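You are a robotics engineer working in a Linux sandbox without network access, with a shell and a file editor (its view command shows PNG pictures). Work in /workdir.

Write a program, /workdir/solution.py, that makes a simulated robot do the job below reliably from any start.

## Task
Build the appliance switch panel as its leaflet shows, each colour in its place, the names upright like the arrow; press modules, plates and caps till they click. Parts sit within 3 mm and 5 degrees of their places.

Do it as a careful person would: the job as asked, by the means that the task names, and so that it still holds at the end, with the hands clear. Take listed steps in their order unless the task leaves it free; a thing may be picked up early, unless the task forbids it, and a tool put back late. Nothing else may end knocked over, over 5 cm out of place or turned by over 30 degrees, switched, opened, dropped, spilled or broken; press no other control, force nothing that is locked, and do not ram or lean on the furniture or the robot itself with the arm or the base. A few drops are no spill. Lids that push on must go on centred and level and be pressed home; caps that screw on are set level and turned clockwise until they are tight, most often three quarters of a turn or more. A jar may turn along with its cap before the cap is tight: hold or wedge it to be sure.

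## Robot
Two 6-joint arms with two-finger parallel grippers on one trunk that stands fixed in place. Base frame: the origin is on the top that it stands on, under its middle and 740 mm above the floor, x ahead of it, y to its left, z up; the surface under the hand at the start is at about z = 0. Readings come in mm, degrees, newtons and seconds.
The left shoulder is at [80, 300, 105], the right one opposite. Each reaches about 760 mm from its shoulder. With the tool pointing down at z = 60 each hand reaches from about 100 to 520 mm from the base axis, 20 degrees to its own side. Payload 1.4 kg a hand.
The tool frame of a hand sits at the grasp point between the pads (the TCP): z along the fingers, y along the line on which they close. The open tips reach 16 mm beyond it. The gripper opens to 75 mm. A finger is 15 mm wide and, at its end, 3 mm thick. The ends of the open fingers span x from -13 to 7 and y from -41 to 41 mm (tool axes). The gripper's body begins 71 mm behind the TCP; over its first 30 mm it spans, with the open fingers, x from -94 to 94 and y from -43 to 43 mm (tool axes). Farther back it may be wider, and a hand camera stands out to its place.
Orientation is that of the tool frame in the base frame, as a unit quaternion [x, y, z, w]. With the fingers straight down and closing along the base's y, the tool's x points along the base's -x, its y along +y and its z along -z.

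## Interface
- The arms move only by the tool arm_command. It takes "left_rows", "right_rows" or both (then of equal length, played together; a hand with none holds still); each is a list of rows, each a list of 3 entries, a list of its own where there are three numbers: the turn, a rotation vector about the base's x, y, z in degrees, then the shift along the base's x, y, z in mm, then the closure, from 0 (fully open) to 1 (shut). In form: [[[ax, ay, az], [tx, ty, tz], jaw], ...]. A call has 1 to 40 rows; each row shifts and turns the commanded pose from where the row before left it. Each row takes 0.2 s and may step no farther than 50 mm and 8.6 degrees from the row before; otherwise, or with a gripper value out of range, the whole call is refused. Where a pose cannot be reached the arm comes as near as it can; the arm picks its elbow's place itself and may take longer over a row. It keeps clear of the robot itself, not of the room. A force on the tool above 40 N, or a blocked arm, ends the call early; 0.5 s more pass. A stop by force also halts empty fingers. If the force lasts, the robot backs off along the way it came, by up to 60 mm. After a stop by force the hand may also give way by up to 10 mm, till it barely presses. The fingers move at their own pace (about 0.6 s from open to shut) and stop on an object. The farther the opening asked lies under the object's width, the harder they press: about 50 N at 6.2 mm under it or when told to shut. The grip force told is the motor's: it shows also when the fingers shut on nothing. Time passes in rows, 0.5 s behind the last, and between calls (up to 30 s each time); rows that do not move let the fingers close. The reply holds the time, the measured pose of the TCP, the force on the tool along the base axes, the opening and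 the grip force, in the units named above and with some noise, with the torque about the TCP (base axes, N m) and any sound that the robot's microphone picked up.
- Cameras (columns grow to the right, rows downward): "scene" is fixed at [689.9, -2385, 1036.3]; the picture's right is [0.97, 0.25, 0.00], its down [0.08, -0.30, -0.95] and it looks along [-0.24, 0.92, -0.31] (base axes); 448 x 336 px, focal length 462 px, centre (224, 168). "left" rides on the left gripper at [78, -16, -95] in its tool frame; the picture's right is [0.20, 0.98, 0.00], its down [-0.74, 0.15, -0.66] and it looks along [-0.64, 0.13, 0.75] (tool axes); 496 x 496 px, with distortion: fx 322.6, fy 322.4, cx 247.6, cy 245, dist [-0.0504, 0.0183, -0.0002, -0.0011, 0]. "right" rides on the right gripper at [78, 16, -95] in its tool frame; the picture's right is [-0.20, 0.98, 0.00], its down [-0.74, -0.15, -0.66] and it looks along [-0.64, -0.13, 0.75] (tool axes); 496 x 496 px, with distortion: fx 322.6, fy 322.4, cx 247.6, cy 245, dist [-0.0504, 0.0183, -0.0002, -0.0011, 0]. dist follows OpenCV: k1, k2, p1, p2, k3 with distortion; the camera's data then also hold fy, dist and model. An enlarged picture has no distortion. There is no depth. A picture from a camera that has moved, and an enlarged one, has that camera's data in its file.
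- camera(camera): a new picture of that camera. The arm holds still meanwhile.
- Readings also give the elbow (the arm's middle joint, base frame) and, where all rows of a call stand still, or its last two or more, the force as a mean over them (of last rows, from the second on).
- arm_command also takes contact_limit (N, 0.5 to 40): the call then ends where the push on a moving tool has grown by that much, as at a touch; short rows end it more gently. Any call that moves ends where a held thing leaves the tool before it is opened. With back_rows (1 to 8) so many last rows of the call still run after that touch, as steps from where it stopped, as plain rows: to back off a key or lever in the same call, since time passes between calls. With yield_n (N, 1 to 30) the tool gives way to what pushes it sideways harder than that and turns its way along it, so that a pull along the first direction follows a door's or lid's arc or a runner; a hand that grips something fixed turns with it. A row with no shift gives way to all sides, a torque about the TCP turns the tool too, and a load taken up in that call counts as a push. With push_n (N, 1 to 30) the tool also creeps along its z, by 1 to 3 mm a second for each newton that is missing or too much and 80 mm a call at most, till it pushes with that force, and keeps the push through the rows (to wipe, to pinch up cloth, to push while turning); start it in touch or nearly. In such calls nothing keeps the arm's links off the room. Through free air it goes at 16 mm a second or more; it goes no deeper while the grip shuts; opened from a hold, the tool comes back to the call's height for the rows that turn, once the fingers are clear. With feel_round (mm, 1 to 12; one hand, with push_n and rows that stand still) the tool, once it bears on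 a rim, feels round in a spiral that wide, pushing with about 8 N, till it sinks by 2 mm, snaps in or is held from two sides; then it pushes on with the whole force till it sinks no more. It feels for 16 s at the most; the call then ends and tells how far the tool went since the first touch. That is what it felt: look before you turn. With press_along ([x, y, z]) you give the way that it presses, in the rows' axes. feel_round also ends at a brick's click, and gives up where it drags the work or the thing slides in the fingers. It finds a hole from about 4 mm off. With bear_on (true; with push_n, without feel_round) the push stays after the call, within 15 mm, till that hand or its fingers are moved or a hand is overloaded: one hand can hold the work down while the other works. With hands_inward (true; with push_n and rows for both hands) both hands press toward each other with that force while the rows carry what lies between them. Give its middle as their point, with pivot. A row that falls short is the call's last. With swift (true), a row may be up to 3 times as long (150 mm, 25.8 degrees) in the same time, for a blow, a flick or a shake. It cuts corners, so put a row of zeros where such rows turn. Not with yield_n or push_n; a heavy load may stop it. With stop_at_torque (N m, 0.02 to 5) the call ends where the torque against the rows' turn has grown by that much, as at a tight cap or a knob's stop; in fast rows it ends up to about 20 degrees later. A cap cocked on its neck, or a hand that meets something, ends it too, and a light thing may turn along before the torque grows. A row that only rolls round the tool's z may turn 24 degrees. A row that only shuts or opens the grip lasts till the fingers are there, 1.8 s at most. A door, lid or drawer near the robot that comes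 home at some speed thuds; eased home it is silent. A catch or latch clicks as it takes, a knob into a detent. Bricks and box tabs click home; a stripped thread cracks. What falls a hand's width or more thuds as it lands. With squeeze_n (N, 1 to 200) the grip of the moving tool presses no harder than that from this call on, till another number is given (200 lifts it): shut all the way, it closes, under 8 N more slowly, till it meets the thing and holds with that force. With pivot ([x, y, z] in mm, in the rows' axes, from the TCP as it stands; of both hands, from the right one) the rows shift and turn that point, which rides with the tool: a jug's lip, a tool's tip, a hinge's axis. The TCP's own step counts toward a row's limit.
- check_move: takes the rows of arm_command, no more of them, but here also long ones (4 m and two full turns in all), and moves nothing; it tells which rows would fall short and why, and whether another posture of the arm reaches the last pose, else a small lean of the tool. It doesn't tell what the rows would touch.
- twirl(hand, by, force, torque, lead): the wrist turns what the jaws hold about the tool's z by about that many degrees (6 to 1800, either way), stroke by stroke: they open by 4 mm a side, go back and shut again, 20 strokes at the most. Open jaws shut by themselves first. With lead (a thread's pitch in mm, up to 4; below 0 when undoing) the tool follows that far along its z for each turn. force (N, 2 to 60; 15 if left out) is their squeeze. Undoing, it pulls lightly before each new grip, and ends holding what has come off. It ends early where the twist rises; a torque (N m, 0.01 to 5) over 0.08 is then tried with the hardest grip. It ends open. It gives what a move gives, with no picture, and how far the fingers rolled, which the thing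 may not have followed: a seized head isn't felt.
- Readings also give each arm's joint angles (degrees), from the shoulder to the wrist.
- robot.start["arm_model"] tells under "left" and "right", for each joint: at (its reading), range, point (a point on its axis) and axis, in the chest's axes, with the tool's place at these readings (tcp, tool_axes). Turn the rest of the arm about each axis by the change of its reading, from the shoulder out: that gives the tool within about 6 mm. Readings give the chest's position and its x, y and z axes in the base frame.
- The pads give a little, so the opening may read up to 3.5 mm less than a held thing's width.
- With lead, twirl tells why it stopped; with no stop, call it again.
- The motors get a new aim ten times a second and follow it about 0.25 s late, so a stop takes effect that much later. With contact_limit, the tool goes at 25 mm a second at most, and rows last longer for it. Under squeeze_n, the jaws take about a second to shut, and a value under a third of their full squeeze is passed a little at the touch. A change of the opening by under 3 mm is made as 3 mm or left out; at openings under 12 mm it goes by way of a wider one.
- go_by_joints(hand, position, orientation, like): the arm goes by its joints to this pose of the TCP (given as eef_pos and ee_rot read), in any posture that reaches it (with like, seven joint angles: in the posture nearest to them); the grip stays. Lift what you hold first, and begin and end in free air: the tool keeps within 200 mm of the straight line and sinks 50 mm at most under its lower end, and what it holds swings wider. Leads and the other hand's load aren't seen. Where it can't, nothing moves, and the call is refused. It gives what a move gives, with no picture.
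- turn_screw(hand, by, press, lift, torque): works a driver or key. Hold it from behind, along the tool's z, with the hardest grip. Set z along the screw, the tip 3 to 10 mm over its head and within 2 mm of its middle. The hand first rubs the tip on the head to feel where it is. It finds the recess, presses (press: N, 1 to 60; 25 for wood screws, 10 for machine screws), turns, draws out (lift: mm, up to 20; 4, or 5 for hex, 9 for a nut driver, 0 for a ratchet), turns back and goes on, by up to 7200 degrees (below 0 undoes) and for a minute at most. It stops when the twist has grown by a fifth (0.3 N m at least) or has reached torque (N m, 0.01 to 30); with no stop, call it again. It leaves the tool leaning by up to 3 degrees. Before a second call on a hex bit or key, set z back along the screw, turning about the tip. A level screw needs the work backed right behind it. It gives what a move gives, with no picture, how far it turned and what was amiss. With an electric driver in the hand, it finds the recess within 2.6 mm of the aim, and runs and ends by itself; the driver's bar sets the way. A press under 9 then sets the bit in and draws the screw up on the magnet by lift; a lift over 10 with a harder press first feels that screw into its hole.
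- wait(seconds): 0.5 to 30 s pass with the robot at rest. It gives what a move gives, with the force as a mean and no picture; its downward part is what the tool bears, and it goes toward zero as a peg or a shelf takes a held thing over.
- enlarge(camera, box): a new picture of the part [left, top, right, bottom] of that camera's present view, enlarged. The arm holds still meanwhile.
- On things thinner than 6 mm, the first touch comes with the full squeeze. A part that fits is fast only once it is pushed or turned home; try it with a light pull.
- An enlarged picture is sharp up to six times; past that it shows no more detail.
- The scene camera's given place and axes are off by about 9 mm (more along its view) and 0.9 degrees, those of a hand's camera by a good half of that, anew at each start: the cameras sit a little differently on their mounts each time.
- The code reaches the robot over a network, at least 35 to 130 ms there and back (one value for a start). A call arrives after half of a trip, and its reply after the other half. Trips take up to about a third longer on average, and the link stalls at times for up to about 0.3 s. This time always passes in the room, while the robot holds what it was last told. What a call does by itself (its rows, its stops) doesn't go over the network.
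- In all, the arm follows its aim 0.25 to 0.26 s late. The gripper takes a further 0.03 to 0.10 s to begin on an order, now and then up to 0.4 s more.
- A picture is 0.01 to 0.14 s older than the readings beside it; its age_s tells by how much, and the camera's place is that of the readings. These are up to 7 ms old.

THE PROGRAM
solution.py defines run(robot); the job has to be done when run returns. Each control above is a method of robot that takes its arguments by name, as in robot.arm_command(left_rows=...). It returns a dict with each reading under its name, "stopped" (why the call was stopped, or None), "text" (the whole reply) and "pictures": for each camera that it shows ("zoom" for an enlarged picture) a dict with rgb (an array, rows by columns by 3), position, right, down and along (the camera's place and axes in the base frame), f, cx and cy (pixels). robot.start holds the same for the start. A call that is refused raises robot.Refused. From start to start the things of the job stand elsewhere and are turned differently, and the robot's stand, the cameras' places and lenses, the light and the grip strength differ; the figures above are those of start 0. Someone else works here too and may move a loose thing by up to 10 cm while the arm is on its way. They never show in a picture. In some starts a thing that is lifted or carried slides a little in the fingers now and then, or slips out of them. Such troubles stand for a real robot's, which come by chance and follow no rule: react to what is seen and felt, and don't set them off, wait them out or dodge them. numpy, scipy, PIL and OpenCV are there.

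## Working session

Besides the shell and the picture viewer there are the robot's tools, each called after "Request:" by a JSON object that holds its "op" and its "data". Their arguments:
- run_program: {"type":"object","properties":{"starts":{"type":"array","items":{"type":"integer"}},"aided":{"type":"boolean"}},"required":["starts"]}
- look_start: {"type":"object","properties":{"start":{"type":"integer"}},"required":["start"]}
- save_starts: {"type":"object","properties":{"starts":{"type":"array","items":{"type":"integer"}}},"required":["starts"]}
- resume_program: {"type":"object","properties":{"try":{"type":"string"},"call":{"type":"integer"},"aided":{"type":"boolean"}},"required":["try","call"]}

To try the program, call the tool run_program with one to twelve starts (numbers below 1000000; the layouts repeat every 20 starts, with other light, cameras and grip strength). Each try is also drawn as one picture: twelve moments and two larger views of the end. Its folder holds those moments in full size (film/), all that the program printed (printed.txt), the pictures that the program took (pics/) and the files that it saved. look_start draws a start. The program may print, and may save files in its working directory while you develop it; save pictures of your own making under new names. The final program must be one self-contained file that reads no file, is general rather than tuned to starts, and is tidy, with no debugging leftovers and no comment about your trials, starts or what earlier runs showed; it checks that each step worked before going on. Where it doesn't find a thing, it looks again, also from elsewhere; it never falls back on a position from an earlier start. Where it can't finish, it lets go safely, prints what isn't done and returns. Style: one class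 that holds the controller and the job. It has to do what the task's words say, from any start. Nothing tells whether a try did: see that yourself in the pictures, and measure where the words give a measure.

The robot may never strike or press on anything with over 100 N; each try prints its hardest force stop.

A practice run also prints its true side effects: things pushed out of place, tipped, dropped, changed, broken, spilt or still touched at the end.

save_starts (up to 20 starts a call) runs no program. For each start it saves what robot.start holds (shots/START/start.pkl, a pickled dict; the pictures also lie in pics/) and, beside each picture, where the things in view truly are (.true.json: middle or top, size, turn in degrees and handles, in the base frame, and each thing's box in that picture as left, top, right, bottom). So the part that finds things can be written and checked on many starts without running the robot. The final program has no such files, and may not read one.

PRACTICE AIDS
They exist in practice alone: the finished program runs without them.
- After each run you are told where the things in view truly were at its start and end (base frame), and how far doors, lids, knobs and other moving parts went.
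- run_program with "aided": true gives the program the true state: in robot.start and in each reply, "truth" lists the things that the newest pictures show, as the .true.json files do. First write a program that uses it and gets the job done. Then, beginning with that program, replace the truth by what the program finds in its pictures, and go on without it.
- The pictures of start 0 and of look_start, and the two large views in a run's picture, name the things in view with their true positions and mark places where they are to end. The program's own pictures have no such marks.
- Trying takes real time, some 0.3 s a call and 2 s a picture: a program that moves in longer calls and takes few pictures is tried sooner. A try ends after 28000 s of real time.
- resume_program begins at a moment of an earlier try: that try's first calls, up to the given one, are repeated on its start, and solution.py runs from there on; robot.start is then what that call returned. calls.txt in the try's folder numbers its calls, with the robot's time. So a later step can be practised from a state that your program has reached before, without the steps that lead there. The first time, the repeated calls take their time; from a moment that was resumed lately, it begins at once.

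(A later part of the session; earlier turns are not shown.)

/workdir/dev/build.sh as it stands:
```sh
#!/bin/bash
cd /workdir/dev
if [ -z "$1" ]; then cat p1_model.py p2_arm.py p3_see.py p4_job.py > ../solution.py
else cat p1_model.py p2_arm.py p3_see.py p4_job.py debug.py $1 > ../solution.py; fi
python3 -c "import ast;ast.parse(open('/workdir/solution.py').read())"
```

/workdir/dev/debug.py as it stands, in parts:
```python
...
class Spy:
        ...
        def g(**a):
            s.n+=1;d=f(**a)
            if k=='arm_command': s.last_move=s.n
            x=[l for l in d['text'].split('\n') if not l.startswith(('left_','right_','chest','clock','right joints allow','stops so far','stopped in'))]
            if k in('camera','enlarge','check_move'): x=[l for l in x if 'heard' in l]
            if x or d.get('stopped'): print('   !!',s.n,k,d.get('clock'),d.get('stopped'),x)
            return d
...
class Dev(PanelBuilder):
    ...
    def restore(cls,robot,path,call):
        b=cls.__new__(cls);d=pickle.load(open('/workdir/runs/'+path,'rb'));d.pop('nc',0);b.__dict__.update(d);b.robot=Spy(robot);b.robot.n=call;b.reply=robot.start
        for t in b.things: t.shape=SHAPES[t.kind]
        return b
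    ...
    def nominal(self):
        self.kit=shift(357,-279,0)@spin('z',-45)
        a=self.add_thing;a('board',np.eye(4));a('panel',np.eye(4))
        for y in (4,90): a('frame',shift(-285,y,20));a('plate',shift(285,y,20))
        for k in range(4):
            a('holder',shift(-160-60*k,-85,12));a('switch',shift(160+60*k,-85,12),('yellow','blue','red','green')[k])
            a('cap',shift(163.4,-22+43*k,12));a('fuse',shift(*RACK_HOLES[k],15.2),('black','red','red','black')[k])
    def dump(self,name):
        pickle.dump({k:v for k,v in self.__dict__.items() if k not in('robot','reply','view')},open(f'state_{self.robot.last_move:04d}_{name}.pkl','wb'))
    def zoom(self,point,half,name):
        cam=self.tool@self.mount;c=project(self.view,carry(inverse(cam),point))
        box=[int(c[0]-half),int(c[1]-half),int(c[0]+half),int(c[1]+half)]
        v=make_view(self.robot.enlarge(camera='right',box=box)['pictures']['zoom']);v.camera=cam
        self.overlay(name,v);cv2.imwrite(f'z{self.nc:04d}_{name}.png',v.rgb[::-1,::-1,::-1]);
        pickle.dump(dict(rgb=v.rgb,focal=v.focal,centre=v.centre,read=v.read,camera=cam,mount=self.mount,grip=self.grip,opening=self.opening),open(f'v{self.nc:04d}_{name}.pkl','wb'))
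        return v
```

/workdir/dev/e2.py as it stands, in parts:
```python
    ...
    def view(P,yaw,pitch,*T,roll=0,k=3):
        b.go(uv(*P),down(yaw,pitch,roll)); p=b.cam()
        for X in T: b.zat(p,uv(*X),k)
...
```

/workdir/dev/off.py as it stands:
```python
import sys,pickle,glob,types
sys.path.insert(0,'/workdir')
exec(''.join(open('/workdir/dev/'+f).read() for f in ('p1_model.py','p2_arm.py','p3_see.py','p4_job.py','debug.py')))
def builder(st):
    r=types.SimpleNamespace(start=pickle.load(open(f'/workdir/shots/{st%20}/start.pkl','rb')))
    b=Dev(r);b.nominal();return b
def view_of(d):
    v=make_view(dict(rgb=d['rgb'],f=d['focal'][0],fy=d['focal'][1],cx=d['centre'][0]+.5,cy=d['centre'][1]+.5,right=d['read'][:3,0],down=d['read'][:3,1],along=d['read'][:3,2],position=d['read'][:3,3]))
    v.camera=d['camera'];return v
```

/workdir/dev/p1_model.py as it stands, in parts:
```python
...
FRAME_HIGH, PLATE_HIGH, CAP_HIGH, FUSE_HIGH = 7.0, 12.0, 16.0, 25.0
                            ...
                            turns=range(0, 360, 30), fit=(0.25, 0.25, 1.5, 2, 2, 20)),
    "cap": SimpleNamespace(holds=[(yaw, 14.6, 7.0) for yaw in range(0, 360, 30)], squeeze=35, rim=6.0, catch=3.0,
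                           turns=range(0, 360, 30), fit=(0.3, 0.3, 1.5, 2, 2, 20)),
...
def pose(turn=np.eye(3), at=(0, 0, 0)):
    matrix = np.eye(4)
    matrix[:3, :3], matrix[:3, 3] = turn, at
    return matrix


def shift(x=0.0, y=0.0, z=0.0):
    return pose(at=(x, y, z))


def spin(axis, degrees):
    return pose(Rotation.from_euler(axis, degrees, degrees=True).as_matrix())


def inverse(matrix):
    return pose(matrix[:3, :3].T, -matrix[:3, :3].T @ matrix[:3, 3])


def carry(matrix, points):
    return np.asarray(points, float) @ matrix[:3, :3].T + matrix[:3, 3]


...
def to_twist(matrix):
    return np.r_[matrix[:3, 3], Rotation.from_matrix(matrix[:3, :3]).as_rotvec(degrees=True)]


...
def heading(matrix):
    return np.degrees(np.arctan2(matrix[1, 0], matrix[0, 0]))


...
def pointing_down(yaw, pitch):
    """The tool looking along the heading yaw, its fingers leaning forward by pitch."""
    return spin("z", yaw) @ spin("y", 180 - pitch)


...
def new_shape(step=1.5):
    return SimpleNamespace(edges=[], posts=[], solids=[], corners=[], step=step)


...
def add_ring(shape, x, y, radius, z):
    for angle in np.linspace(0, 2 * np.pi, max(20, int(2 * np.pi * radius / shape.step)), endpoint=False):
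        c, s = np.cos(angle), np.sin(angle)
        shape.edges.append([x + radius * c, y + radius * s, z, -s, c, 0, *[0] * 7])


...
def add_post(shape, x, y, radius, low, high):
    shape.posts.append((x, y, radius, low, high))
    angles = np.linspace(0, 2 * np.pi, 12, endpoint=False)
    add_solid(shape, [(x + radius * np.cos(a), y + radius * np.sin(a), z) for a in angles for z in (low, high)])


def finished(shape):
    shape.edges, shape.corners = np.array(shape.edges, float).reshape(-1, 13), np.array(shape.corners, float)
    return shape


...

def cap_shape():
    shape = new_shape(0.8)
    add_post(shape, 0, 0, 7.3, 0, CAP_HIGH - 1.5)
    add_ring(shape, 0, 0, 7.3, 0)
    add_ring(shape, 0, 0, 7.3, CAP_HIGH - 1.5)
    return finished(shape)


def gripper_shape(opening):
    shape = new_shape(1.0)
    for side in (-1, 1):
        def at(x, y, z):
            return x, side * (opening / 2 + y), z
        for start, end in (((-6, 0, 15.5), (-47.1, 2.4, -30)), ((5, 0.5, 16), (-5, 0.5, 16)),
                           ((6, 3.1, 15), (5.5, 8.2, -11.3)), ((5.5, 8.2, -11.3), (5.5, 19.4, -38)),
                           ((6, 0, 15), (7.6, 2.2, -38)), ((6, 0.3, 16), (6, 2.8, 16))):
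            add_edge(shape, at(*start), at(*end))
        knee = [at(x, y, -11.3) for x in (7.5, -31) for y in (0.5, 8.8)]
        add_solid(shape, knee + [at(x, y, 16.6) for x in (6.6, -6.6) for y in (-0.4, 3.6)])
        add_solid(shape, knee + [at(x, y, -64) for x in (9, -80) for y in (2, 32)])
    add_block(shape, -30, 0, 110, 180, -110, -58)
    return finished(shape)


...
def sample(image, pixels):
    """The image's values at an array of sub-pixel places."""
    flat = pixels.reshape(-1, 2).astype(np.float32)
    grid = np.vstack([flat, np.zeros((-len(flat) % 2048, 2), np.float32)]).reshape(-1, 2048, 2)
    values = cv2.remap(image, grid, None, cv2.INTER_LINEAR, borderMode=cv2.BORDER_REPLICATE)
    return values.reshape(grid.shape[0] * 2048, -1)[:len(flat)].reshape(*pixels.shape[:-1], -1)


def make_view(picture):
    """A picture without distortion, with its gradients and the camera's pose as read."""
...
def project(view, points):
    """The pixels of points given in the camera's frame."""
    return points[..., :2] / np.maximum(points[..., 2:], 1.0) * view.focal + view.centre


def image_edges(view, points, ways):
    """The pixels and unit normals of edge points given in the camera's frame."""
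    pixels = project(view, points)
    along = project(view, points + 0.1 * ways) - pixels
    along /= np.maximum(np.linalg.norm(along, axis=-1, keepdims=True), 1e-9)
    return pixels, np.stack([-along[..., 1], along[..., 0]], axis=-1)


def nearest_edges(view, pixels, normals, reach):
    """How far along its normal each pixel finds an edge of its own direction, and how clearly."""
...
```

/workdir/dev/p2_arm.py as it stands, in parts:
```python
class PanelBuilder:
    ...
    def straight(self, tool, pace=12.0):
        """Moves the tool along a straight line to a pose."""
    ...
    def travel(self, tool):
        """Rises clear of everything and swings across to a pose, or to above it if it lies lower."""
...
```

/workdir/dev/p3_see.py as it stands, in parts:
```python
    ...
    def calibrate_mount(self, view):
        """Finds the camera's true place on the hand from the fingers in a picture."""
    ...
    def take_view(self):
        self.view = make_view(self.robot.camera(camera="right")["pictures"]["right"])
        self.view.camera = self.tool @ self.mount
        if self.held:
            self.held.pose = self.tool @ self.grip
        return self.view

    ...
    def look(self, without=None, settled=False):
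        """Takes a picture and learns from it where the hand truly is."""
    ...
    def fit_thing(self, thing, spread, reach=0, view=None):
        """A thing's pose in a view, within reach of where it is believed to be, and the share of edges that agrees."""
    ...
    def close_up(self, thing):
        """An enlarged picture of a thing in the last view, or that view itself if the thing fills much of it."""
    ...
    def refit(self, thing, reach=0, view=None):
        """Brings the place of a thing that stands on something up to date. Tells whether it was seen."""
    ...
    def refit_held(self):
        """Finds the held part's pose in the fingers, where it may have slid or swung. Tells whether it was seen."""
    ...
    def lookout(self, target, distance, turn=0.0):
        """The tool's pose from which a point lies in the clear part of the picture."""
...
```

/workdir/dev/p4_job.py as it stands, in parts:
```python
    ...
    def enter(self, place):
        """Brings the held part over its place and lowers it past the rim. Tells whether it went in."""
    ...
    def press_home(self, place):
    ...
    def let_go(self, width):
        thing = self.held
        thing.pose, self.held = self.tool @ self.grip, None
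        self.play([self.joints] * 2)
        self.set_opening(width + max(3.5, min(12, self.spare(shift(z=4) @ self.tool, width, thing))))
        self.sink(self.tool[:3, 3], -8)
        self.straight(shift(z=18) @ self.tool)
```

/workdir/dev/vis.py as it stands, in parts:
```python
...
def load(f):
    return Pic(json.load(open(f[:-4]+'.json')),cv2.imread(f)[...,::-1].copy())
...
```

Request:
{"op": "resume_program", "data": {"try": "015_start14", "call": 632}}

```text
start 14: the program ran to its end; ended at 808 s after 90 calls; force stops 0; side effects: wg knob0 is still touched; picture: runs/019_start14/film.png
truly, at the start (base frame, mm): grid frame middle [219.0, -14.0, 24.0], turned -45.0 degrees; grid frame middle [158.0, -75.0, 24.0], turned -45.0 degrees; front plate middle [622.0, -417.0, 26.0], turned -45.0 degrees; front plate middle [561.0, -478.0, 26.0], turned -45.0 degrees; red switch module middle [495.0, -537.0, 31.0], turned -45.0 degrees; fuse holder middle [184.0, -226.0, 31.0], turned -45.0 degrees; yellow switch module middle [410.0, -453.0, 31.0], turned -45.0 degrees; fuse holder middle [141.0, -184.0, 31.0], turned -45.0 degrees; green switch module middle [537.0, -580.0, 31.0], turned -45.0 degrees; fuse holder middle [99.0, -141.0, 31.0], turned -45.0 degrees; blue switch module middle [453.0, -495.0, 31.0], turned -45.0 degrees; fuse holder middle [57.0, -99.0, 31.0], turned -45.0 degrees; tiled switch panel middle [357.0, -279.0, 42.0], turned -45.0 degrees; switch kit board middle [357.0, -279.0, 13.0], turned -45.0 degrees
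truly, at the end (base frame, mm): grid frame middle [329.0, -308.0, 70.0], turned -45.0 degrees; grid frame middle [385.0, -251.0, 70.0], turned -45.0 degrees; black five amp fuse middle [357.0, -338.0, 85.0], turned -41.0 degrees; front plate middle [329.0, -308.0, 79.0], turned -45.0 degrees; front plate middle [385.0, -251.0, 79.0], turned -45.0 degrees; red switch module middle [355.0, -222.0, 70.0], turned -45.0 degrees; fuse holder middle [358.0, -338.0, 70.0], turned -45.0 degrees; fuse cap middle [358.0, -339.0, 128.0], turned -44.0 degrees; yellow switch module middle [375.0, -242.0, 70.0], turned -45.0 degrees; fuse holder middle [339.0, -318.0, 70.0], turned -45.0 degrees; green switch module middle [395.0, -262.0, 70.0], turned -45.0 degrees; fuse holder middle [318.0, -298.0, 70.0], turned -45.0 degrees; fuse cap middle [518.0, -349.0, 20.0], turned -45.0 degrees; blue switch module middle [415.0, -281.0, 70.0], turned -45.0 degrees; fuse holder middle [299.0, -278.0, 70.0], turned -46.0 degrees; fuse cap middle [548.0, -319.0, 20.0], turned -45.0 degrees
align True 1 [-0.24 -0.04 -0.01 -0.02 -0.22  0.02] 0.8
   646 refit fuse [-0.02 -0.04  0.    0.    0.   -0.  ] 0.88
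      align True 1 [ 0.07 -0.17 -0.32  0.27 -0.32  0.42] 0.83
   651 closed 5.1 25.0 [-0.19  0.04  0.   -0.17 -0.08  0.  ] 0.77
   654 held [-0.06 -0.11 -0.   -0.3   0.02 -0.  ] 0.88 0.77 5.1
grip [  0.13   0.02  34.23 -89.27 156.04   0.43]
   658 held [-0.05  0.04 -0.    0.01  0.05  0.  ] 0.86 0.88 5.1
grip [  0.12   0.08  34.24 -89.29 156.07   0.37]
[ 42.52 -40.65  51.     0.     0.     0.23]
   658 refit holder [-0.41 -0.01  0.   -0.   -0.    0.63] 0.86
[ 42.11 -40.65  51.    -0.     0.     0.86]
   659 refit holder [ 0.04 -0.09  0.   -0.   -0.   -0.43] 0.84
True [ 42.15 -40.75  51.    -0.    -0.     0.43]
   662 held [-0.03 -0.02  0.   -0.09  0.08  0.  ] 0.84 0.86 5.1
      align True 1 [ 0.67  0.81  1.19 -0.01  0.08 -0.3 ] 0.75
      align True 1 [ 0.07  0.14  0.75 -0.61 -0.34 -3.67] 0.75
   669 held [-0.05  0.02  0.    0.1   0.14  0.  ] 0.83 0.84 5.1
   671 sunk off goal [-0.27 -0.34 13.42  0.24  1.05  3.64] fit [-0.51 -0.22 13.41  0.1   1.14  3.65] 0.57 F None 5.1
entered True
   674 down off goal [-0.34 -0.39 12.64  0.12  1.16  3.64] fit [-0.71 -0.58 12.69 -0.55  1.44  3.65] 0.66 F None 5.1
   676 down off goal [-0.45 -0.46 10.05 -0.19  1.58  3.62] fit [-0.62 -0.37 10.01 -0.33  1.6   3.62] 0.62 F None 5.1
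   678 down off goal [-0.43 -0.48  7.67 -0.47  1.92  3.61] fit [-0.58 -0.4   7.55 -0.62  1.93  3.61] 0.52 F None 5.1
   680 down off goal [-0.42 -0.51  5.22 -0.77  2.26  3.6 ] fit [-0.58 -0.44  5.12 -0.93  2.29  3.61] 0.65 F None 5.1
   682 down off goal [-0.42 -0.53  4.1  -0.93  2.41  3.6 ] fit [-0.6  -0.45  4.02 -1.1   2.45  3.61] 0.69 F None 5.1
   684 down off goal [-0.4  -0.57  2.61 -1.12  2.64  3.61] fit [-0.51 -0.49  2.48 -1.14  2.66  3.61] 0.71 F None 5.1
   686 down off goal [-0.41 -0.59  0.56 -1.35  2.94  3.6 ] fit [-0.56 -0.46  0.48 -1.39  2.99  3.6 ] 0.73 F None 5.1
[ 41.51 -41.27  71.59  -1.78   2.03   3.63] 0.8444848531223449
   698 refit cap [ 0.08 -0.28  0.    0.   -0.   -0.01] 0.8
   701 refit cap [-0.21 -0.1   0.    0.   -0.   -0.  ] 0.73
      align True 1 [-0.84  0.4  -2.46 -0.74 -0.03  0.09] 0.88
   706 refit cap [ 0.1   0.18  0.    0.   -0.    0.  ] 0.78
      align True 2 [-0.31 -0.08 -0.67 -0.64 -0.01  0.4 ] 0.91
   713 closed 13.7 32.3 [ 0.18 -0.04  0.    0.27 -0.28  0.  ] 0.8
   716 held [ 0.21  0.04  0.04  0.17 -0.75 -0.  ] 0.79 0.8 13.7
True
   721 held [ 0.07 -0.13  0.02 -0.44 -0.35 -0.01] 0.73 0.79 13.7
```

```bash
cd /workdir/runs/019_start14 && ls | tr '\n' ' '; python3 - <<'E'
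import cv2,glob,numpy as np
fs=sorted(glob.glob('z*.png'))[2:]+sorted(glob.glob('o*cap*'))[:1]
ims=[cv2.resize(cv2.imread(f),(700,700),interpolation=cv2.INTER_AREA) for f in fs]
cv2.imwrite('/tmp/m.png',np.vstack([np.hstack(ims[:2]),np.hstack(ims[2:4])]))
E
```

```text
calls.txt film film.png o0648_pregrasp.jpg o0651_closed.jpg o0654_held.jpg o0658_held.jpg o0659_holder.jpg o0662_held.jpg o0669_held.jpg o0669_hover.jpg o0671_sunk.jpg o0672_sunk.jpg o0687_down.jpg o0693_free.jpg o0710_pregrasp.jpg o0713_closed.jpg o0716_held.jpg o0717_cap.jpg o0721_held.jpg o0722_cap.jpg pics printed.txt solution.py state_0691_placed.pkl state_0719_cap.pkl v0672_sunk.pkl v0687_down.pkl v0693_free.pkl v0717_cap.pkl v0722_cap.pkl z0672_sunk.png z0687_down.png z0693_free.png z0717_cap.png z0722_cap.png 
```

View /tmp/m.png

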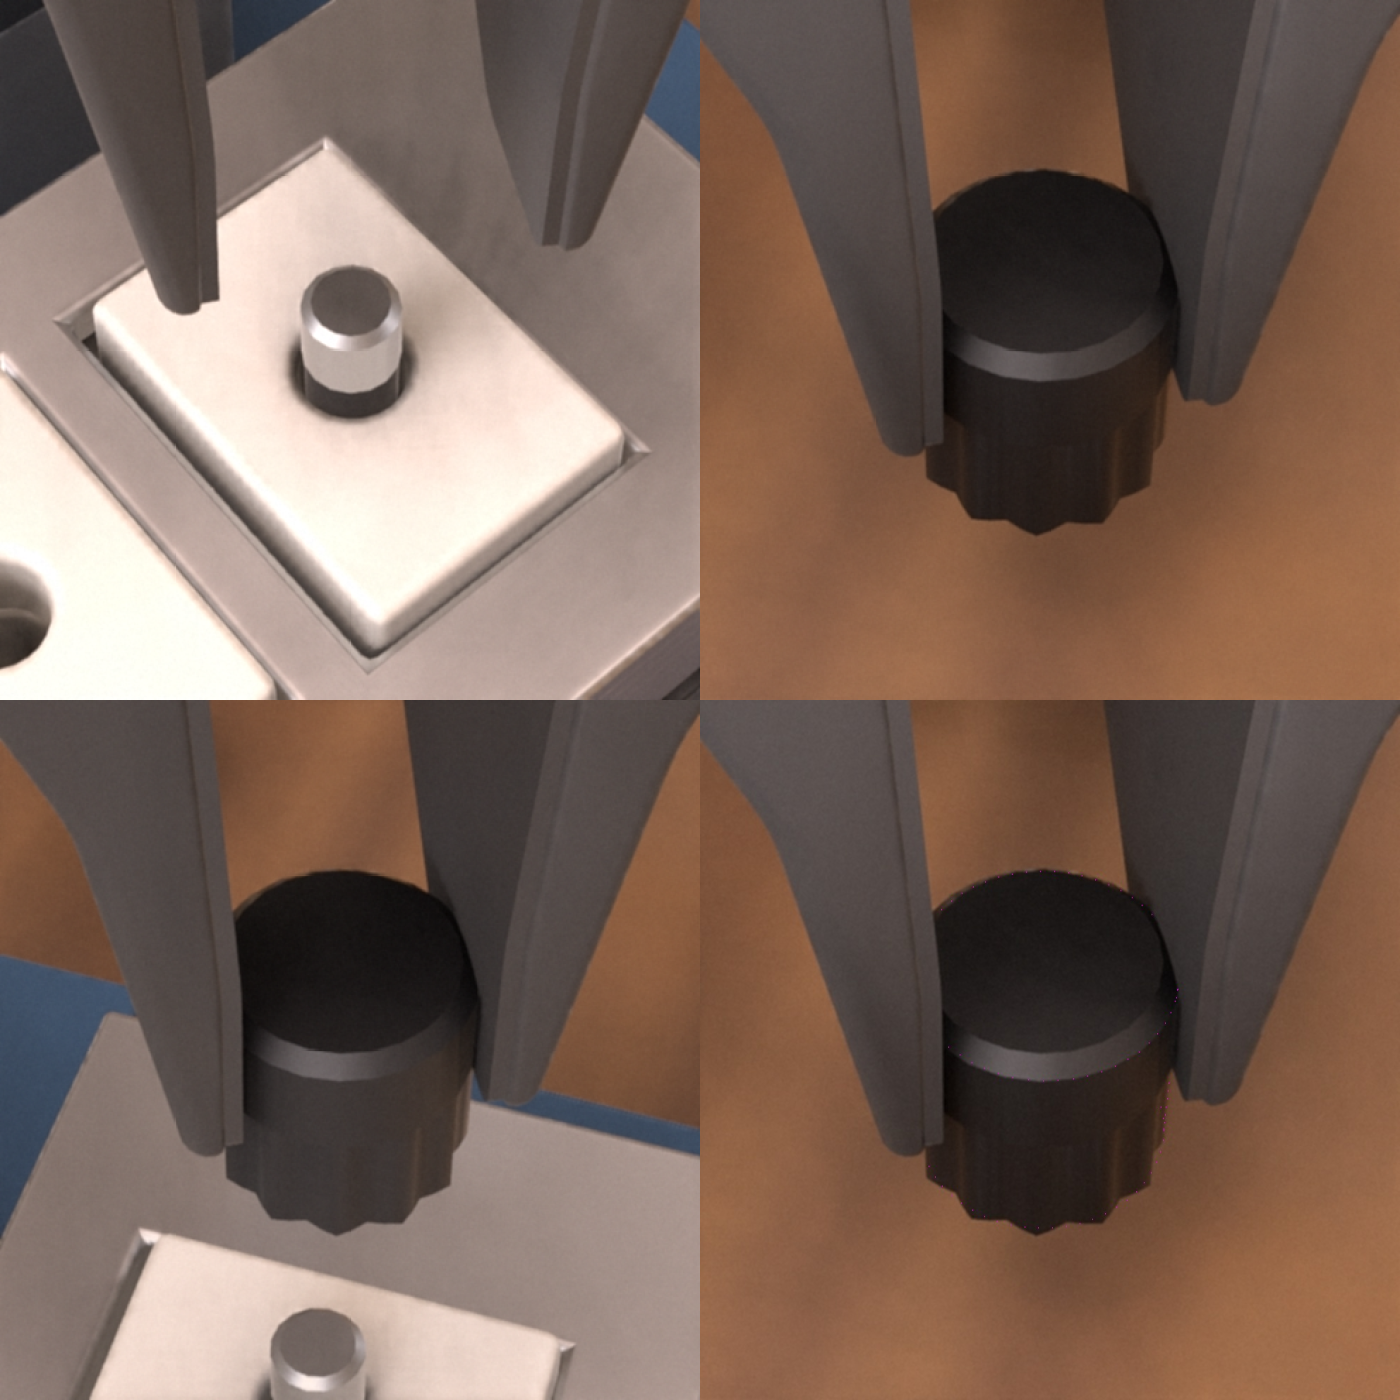

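```bash
cd /workdir/dev && cat > g3.py <<'E'
from off import *
from scipy.optimize import least_squares
for n in ('v0717_cap','v0722_cap'):
    d=pickle.load(open(f'../runs/019_start14/{n}.pkl','rb'));v=view_of(d);P0=inverse(d['mount'])@d['grip'];print(to_twist(d['grip']))
    eye=inverse(P0)[:3,3];a0=np.arctan2(eye[1],eye[0])
    for name,r,z,rng in (('top',6.4,16,(-40,170)),('cham',7.3,14.8,(-45,60)),('cham',7.3,14.8,(-60,45)),('top',6.4,16,(-170,40))):
        a=a0+np.radians(np.arange(*rng,3));P=np.c_[r*np.cos(a),r*np.sin(a),np.full_like(a,z)];W=np.c_[-np.sin(a),np.cos(a),0*a]
        px,nr=image_edges(v,carry(P0,P),W@P0[:3,:3].T);dist,w=nearest_edges(v,px,nr,8);Q=(px+nr*dist[:,None])[w>.3]
        def res(x):
            ray=np.c_[(Q-v.centre)/v.focal,np.ones(len(Q))]@P0[:3,:3];t=(x[3]-eye[2])/ray[:,2];X=eye+t[:,None]*ray
            return np.r_[np.hypot(X[:,0]-x[0],X[:,1]-x[1])-x[2],10*(x[3]-z)]
        s=least_squares(res,[0,0,r,z],loss='cauchy',f_scale=.05);print(name,len(Q),s.x,np.median(abs(s.fun)))
    z=np.arange(-3,19,.05)
    for r in (7.3,):
        P=np.c_[np.full_like(z,r*np.cos(a0)),np.full_like(z,r*np.sin(a0)),z];val=sample(v.smooth,project(v,carry(P0,P))).mean(1);g=np.gradient(val)
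        from scipy.signal import find_peaks
        k,_=find_peaks(np.abs(g),height=.4,distance=8);print([(round(float(z[i]),2),round(float(g[i]),1)) for i in k])
    print(np.degrees(np.arctan2(np.hypot(eye[0],eye[1])-7,eye[2]-15)))
E
python3 g3.py
```

```text
[ -0.02  -0.15  23.57 -45.71 173.09   0.69]
top 68 [-0.13  0.1   6.52 16.  ] 0.021605676839383747
cham 34 [ 0.    0.17  7.6  14.8 ] 0.013061626161762874
cham 32 [-0.05  0.16  7.55 14.8 ] 0.01644200050381084
top 69 [-0.3   0.09  6.37 16.  ] 0.03259753153779377
[(-1.85, 0.4), (-0.8, -6.3), (5.1, -0.4), (6.25, 0.6), (6.65, -0.5), (14.45, 7.1), (16.95, -5.9)]
35.88654943566308
[ -0.02  -0.3   23.55 -45.65 172.87   1.49]
top 68 [ 0.02  0.13  6.62 16.  ] 0.0284144041587302
cham 29 [ 0.08  0.18  7.63 14.8 ] 0.015386526657093391
cham 28 [ 0.05  0.18  7.6  14.8 ] 0.015524640647260668
top 67 [-0.24  0.07  6.38 16.  ] 0.03664719884825596
[(-1.4, 0.4), (-0.75, -7.3), (7.25, -0.4), (7.65, 0.4), (12.4, 0.4), (14.5, 5.5), (17.0, -8.2)]
35.6582540561513
```

```bash
cd /workdir && python3 - <<'E'
s=open('dev/p1_model.py').read()
old=s[s.index('def cap_shape('):s.index('def gripper_shape(')]
new='''def cap_shape():
    shape = new_shape(0.7)
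    add_post(shape, 0, 0, 7.45, 0, CAP_HIGH - 1)
    for radius, z in ((7.2, 0), (7.5, CAP_HIGH - 1), (6.5, CAP_HIGH)):
        add_ring(shape, 0, 0, radius, z)
    shape.corners.append((0, 0, CAP_HIGH))
    return finished(shape)


'''
s=s.replace(old,new).replace("(yaw, 14.6, 7.0)","(yaw, 15.0, 7.0)").replace("squeeze=35, rim=6.0, catch=3.0","squeeze=45, rim=8.5, catch=3.0")
open('dev/p1_model.py','w').write(s)
E
cat > dev/t5.py <<'E'
def run(robot):
    b=Dev.restore(robot,'019_start14/state_0719_cap.pkl',719);b.look()
    h=[t for t in b.things if t.kind=='holder' and t.pose[0,3]>30][0];f=[t for t in b.things if t.kind=='fuse' and t.placed][0]
    f.pose=shift(*h.pose[:2,3],72.5);t=b.held
    print(b.refit(f,3),to_twist(f.pose));b.refit_held()
    place=shift(*f.pose[:2,3],89)@spin('z',heading(t.pose));b.goal=place
    ok=b.enter(place);print('entered',ok)
    v=b.zoom(carry(t.pose,(0,0,8)),45,'sunk')
    if ok:
        b.press_home(place)
        v=b.zoom(carry(t.pose,(0,0,8)),45,'down')
        b.let_go(15);b.look(t);v=b.zoom((42,-40,95),45,'free')
        p,s=b.fit_thing(t,(2,2,2,1,1,1),5,v);print(to_twist(p),s);t.pose=p
E
dev/build.sh t5.py
```

```text
(no output)
```

Request:
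{"op": "resume_program", "data": {"try": "019_start14", "call": 719}}

```text
start 14: the program ran to its end; ended at 841 s after 39 calls; force stops 0; side effects: none; picture: runs/020_start14/film.png
truly, at the start (base frame, mm): grid frame middle [219.0, -14.0, 24.0], turned -45.0 degrees; grid frame middle [158.0, -75.0, 24.0], turned -45.0 degrees; front plate middle [622.0, -417.0, 26.0], turned -45.0 degrees; front plate middle [561.0, -478.0, 26.0], turned -45.0 degrees; red switch module middle [495.0, -537.0, 31.0], turned -45.0 degrees; fuse holder middle [184.0, -226.0, 31.0], turned -45.0 degrees; yellow switch module middle [410.0, -453.0, 31.0], turned -45.0 degrees; fuse holder middle [141.0, -184.0, 31.0], turned -45.0 degrees; green switch module middle [537.0, -580.0, 31.0], turned -45.0 degrees; fuse holder middle [99.0, -141.0, 31.0], turned -45.0 degrees; blue switch module middle [453.0, -495.0, 31.0], turned -45.0 degrees; fuse holder middle [57.0, -99.0, 31.0], turned -45.0 degrees; tiled switch panel middle [357.0, -279.0, 42.0], turned -45.0 degrees; switch kit board middle [357.0, -279.0, 13.0], turned -45.0 degrees
truly, at the end (base frame, mm): grid frame middle [329.0, -308.0, 70.0], turned -45.0 degrees; grid frame middle [385.0, -251.0, 70.0], turned -45.0 degrees; front plate middle [329.0, -308.0, 79.0], turned -45.0 degrees; front plate middle [385.0, -251.0, 79.0], turned -45.0 degrees; red switch module middle [355.0, -222.0, 70.0], turned -45.0 degrees; fuse holder middle [358.0, -338.0, 70.0], turned -45.0 degrees; fuse cap middle [358.0, -337.0, 97.0], turned -47.0 degrees; yellow switch module middle [375.0, -242.0, 70.0], turned -45.0 degrees; fuse holder middle [339.0, -318.0, 70.0], turned -45.0 degrees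; fuse cap middle [487.0, -380.0, 20.0], turned -45.0 degrees; green switch module middle [395.0, -262.0, 70.0], turned -45.0 degrees; fuse holder middle [318.0, -298.0, 70.0], turned -45.0 degrees; fuse cap middle [518.0, -349.0, 20.0], turned -45.0 degrees; blue switch module middle [415.0, -281.0, 70.0], turned -45.0 degrees; fuse holder middle [299.0, -278.0, 70.0], turned -46.0 degrees; fuse cap middle [548.0, -319.0, 20.0], turned -45.0 degrees
   721 refit fuse [ 0.06 -0.2   0.   -0.    0.   -0.  ] 0.83
True [ 42.21 -40.94  72.5   -0.     0.    -0.  ]
   722 held [-0.55 -0.01 -0.1  -0.39  1.19 -0.  ] 0.74 0.73 13.7
   725 held [-0.19  0.02 -0.01  0.08  0.64 -0.  ] 0.8 0.74 13.7
      align True 1 [ 0.53  0.3   0.37 -0.15 -0.07  2.21] 0.75
      align True 3 [ 0.06 -0.07 -0.54 -0.18 -0.03  2.23] 0.74
   736 held [ 0.    0.01 -0.01  0.03  0.03  0.  ] 0.77 0.8 13.7
   738 sunk off goal [ 0.42  0.77  3.41 -0.29  0.87 -2.22] fit [ 1.34  1.14  2.28  0.01  0.92 -2.22] 0.69 F None 13.7
entered True
   741 press 6 off goal [ 0.38  0.67  1.61 -0.49  1.15 -2.24] fit [ 1.28  1.03  0.52 -0.23  1.07 -2.24] 0.69 F [-1.43, 0.63, 2.73] 13.7
   743 press 10 off goal [ 0.43  0.66  1.51 -0.52  1.15 -2.26] fit [ 1.37  1.04  0.36 -0.14  1.2  -2.26] 0.68 F [-2.4, 0.97, 7.16] 13.7
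   745 press 14 off goal [ 0.52  0.57  1.43 -0.53  1.17 -2.27] fit [ 1.41  0.93  0.34 -0.09  0.99 -2.27] 0.71 F [0.6, 0.78, 12.21] 13.7
   747 press 18 off goal [ 0.48  0.49  1.37 -0.52  1.2  -2.28] fit [ 1.41  0.87  0.25 -0.27  1.08 -2.28] 0.7 F [-0.34, 0.44, 15.28] 13.7
   !! 748 arm_command 831.6 None ['heard: snap']
   749 press 22 off goal [ 0.22  0.82  0.34 -0.49  1.33 -2.29] fit [ 1.11  1.2  -0.71 -0.1   1.26 -2.29] 0.69 F [-0.23, 0.67, 19.33] 13.7
   751 press 22 off goal [ 0.19  0.82  0.27 -0.51  1.34 -2.29] fit [ 1.19  1.21 -0.79 -0.27  1.33 -2.29] 0.67 F [-0.56, 0.71, 19.07] 13.7
[ 42.37 -40.13  89.37  -0.33   0.76  -1.92] 0.8562231777463264
```

```bash
cd /workdir && cat dev/t3.py dev/t4.py | head -40; cd dev; python3 - <<'E'
import pickle,cv2,numpy as np
V=pickle.load(open('../runs/012_start26/views.pkl','rb'))
ims=[cv2.resize(d['rgb'][::-1,::-1,::-1],(400,400),interpolation=cv2.INTER_AREA) for d in V]
for k,i in enumerate(ims): cv2.putText(i,str(k),(5,25),0,.9,(0,255,255),2)
while len(ims)%4: ims.append(ims[0]*0)
cv2.imwrite('/tmp/m.png',np.vstack([np.hstack(ims[i:i+4]) for i in range(0,len(ims),4)]))
E
```

```text
def run(robot):
    b=Dev(robot);b.nominal()
    print(b.calibrate_mount(b.view))
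    V=[]
    def shot(tag):
        ok=b.look();print(tag,ok,round(b.view.share,2),b.offsets,b.joints,b.tool[:3,3]);b.overlay(tag)
        v=b.view;V.append(dict(tag=tag,rgb=v.rgb,camera=v.camera,focal=v.focal,centre=v.centre,mount=b.mount,opening=b.opening,joints=b.joints,read=v.read))
    for P,yaw,d in (((0,0,30),45,420),((0,0,30),60,330),((-250,-60,20),110,300),((-250,50,20),110,300),((-250,0,20),110,400),((250,-60,20),45,300),((250,50,20),45,300),((250,0,20),45,400),((250,0,20),80,330),((-165,45,30),110,200)):
        b.travel(b.lookout(P,yaw,d),170);shot('s')
    b.travel(shift(0,-40,200)@pointing_down(90,10),200);shot('leaf')
    pickle.dump(V,open('views.pkl','wb'))
def run(robot):
    b=Dev.restore(robot,'013_start14/state_0181_placed.pkl')
    def grasp(z,yaw,pitch): return shift(z=z)@pointing_down(yaw,pitch)@shift(z=-16)
    print(robot.start.keys())
    for x in (-160,-220,-280,-340):
      for yaw,pitch in ((90,0),(90,-8),(0,0),(0,10),(180,0)):
        T=shift(x,-85,12)@grasp(26,yaw,pitch);q=b.posture(T)
        if q is None: print(x,yaw,pitch,'no');continue
        st=gap(b.aim,b.forward(q));r=robot.check_move(right_rows=[[st[3:].tolist(),st[:3].tolist(),0.]]);print(x,yaw,pitch,q,list(r.keys()),r['text'])
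    t=[t for t in b.things if t.colour=='green'][0];b.goal=t.pose.copy()
    T=t.pose@grasp(FLANGE_LOW+3,0,10)
    b.look();b.straight(T)
    b.align(lambda s:(b.tool,T) if b.look(settled=s) else None,(1,.7,.6,2,2,1))
    b.set_opening(0,squeeze_n=40);b.look();b.held=t;b.grip=inverse(b.tool)@t.pose;b.state('closed')
    b.press(t.pose[:3,3]+(0,0,26),(-3,-5,-7,-10,-13));b.overlay('pulled')
    f=[t for t in b.things if t.kind=='frame'][1];print(gap(f.pose,b.fit_thing(f,(3,3,3,3,3,3),10)[0]))
```

View /tmp/m.png

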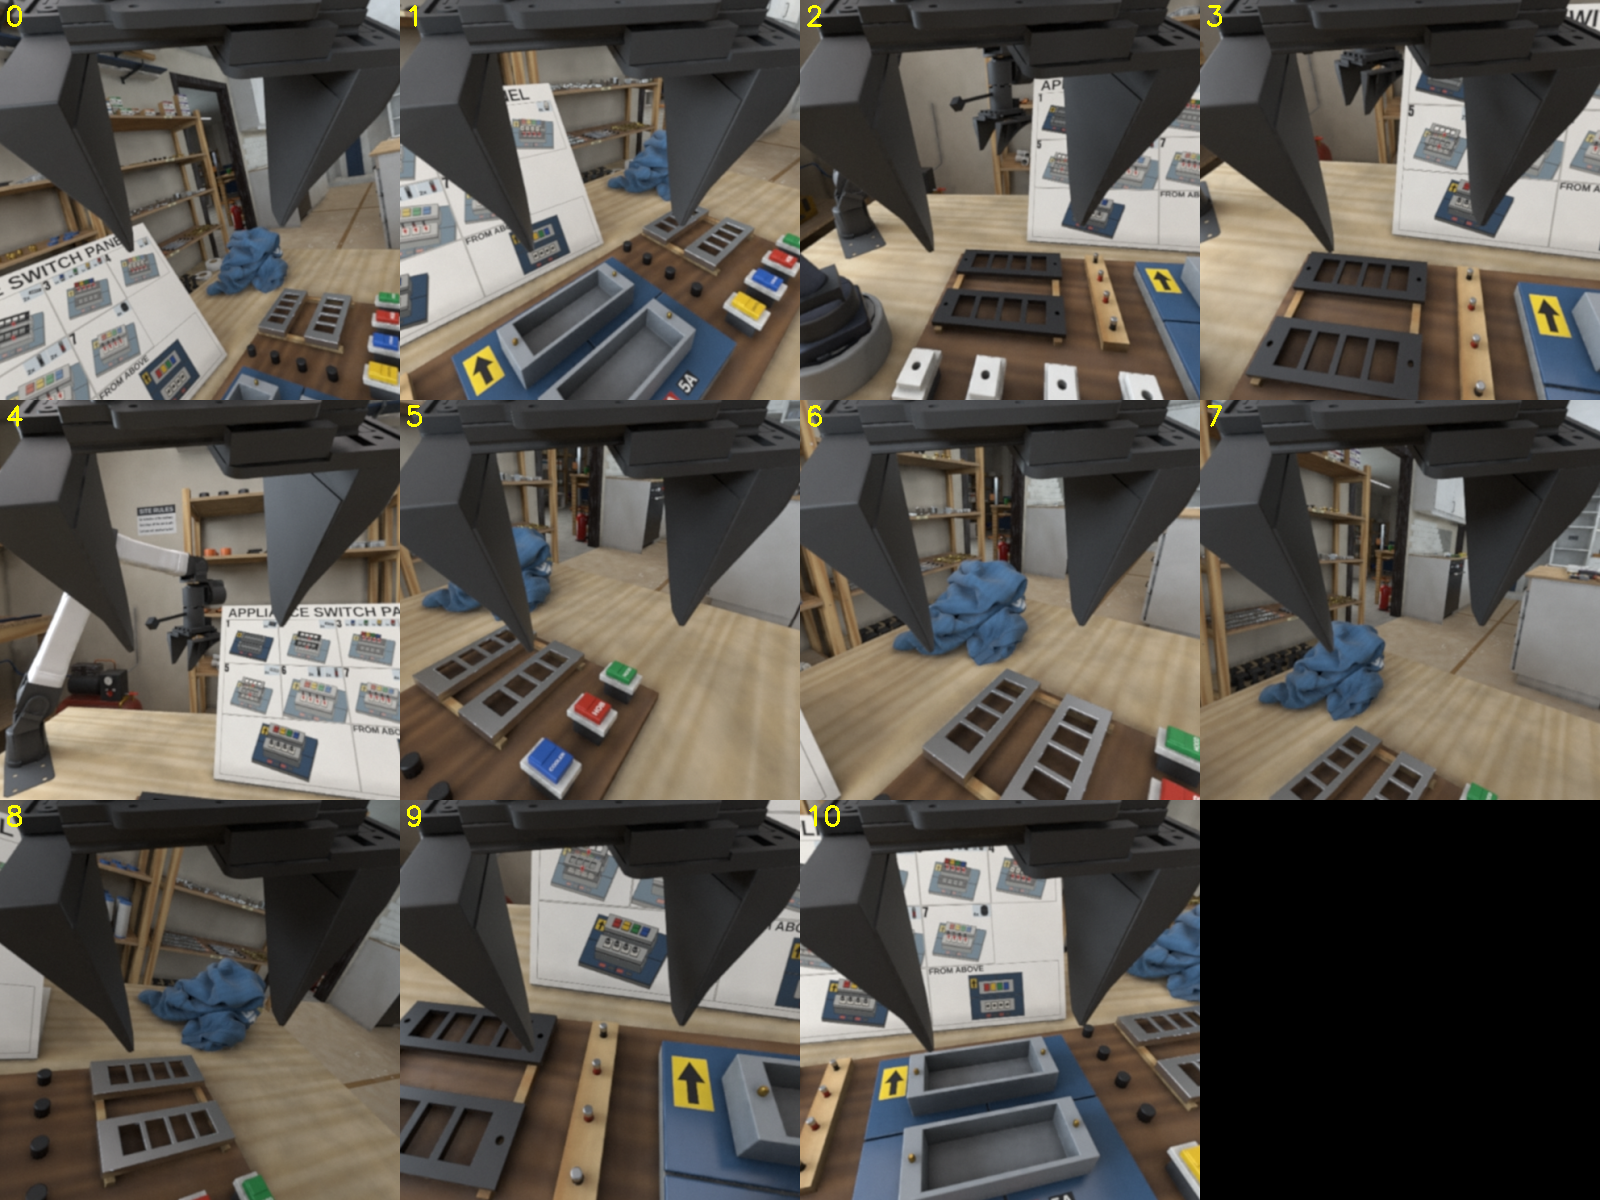

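```bash
cd /workdir
cat > dev/t3.py <<'E'
def run(robot):
    b=Dev(robot);ok=b.calibrate_mount(b.view);V=[]
    def keep(tag,v=None):
        v=v or b.view;V.append(dict(tag=tag,rgb=v.rgb,camera=v.camera,focal=v.focal,centre=v.centre,mount=b.mount,opening=b.opening,joints=b.joints,read=v.read,reply={k:x for k,x in b.reply.items() if k!='pictures'}))
    b.straight(shift(z=50)@b.tool,25.)
    for a in (-50,0,50):
        b.travel(b.lookout(b.joint_points[0]*(1,1,0)+carry(spin('z',a),(300,0,30)),320));b.take_view();keep('sweep')
    b.nominal();out=[ok]
    for P in ((0,-20,30),(-250,-60,20),(-240,60,20),(190,0,20),(300,0,20)):
        b.travel(b.lookout(P,290));out.append((b.look(),round(b.view.share,2)));keep('survey')
        if P[1]==60:
            for t in b.things:
                if t.kind=='fuse' and t.pose[1,3] in(27,99): keep('fuse',b.close_up(t))
        if P[0]>0:
            for t in b.things:
                if t.kind=='switch' and abs(t.pose[0,3]-P[0])<60: keep('switch',b.close_up(t))
    b.travel(shift(0,-20,190)@pointing_down(90,30));out.append((b.look(),round(b.view.share,2)));keep('leaf')
    for box in ([0,0,260,260],[236,0,496,260]):
        v=make_view(robot.enlarge(camera='right',box=box)['pictures']['zoom']);v.camera=b.view.camera;keep('leafzoom',v)
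    pickle.dump(V,open('views.pkl','wb'));print(out)
E
dev/build.sh t3.py
```

```text
(no output)
```

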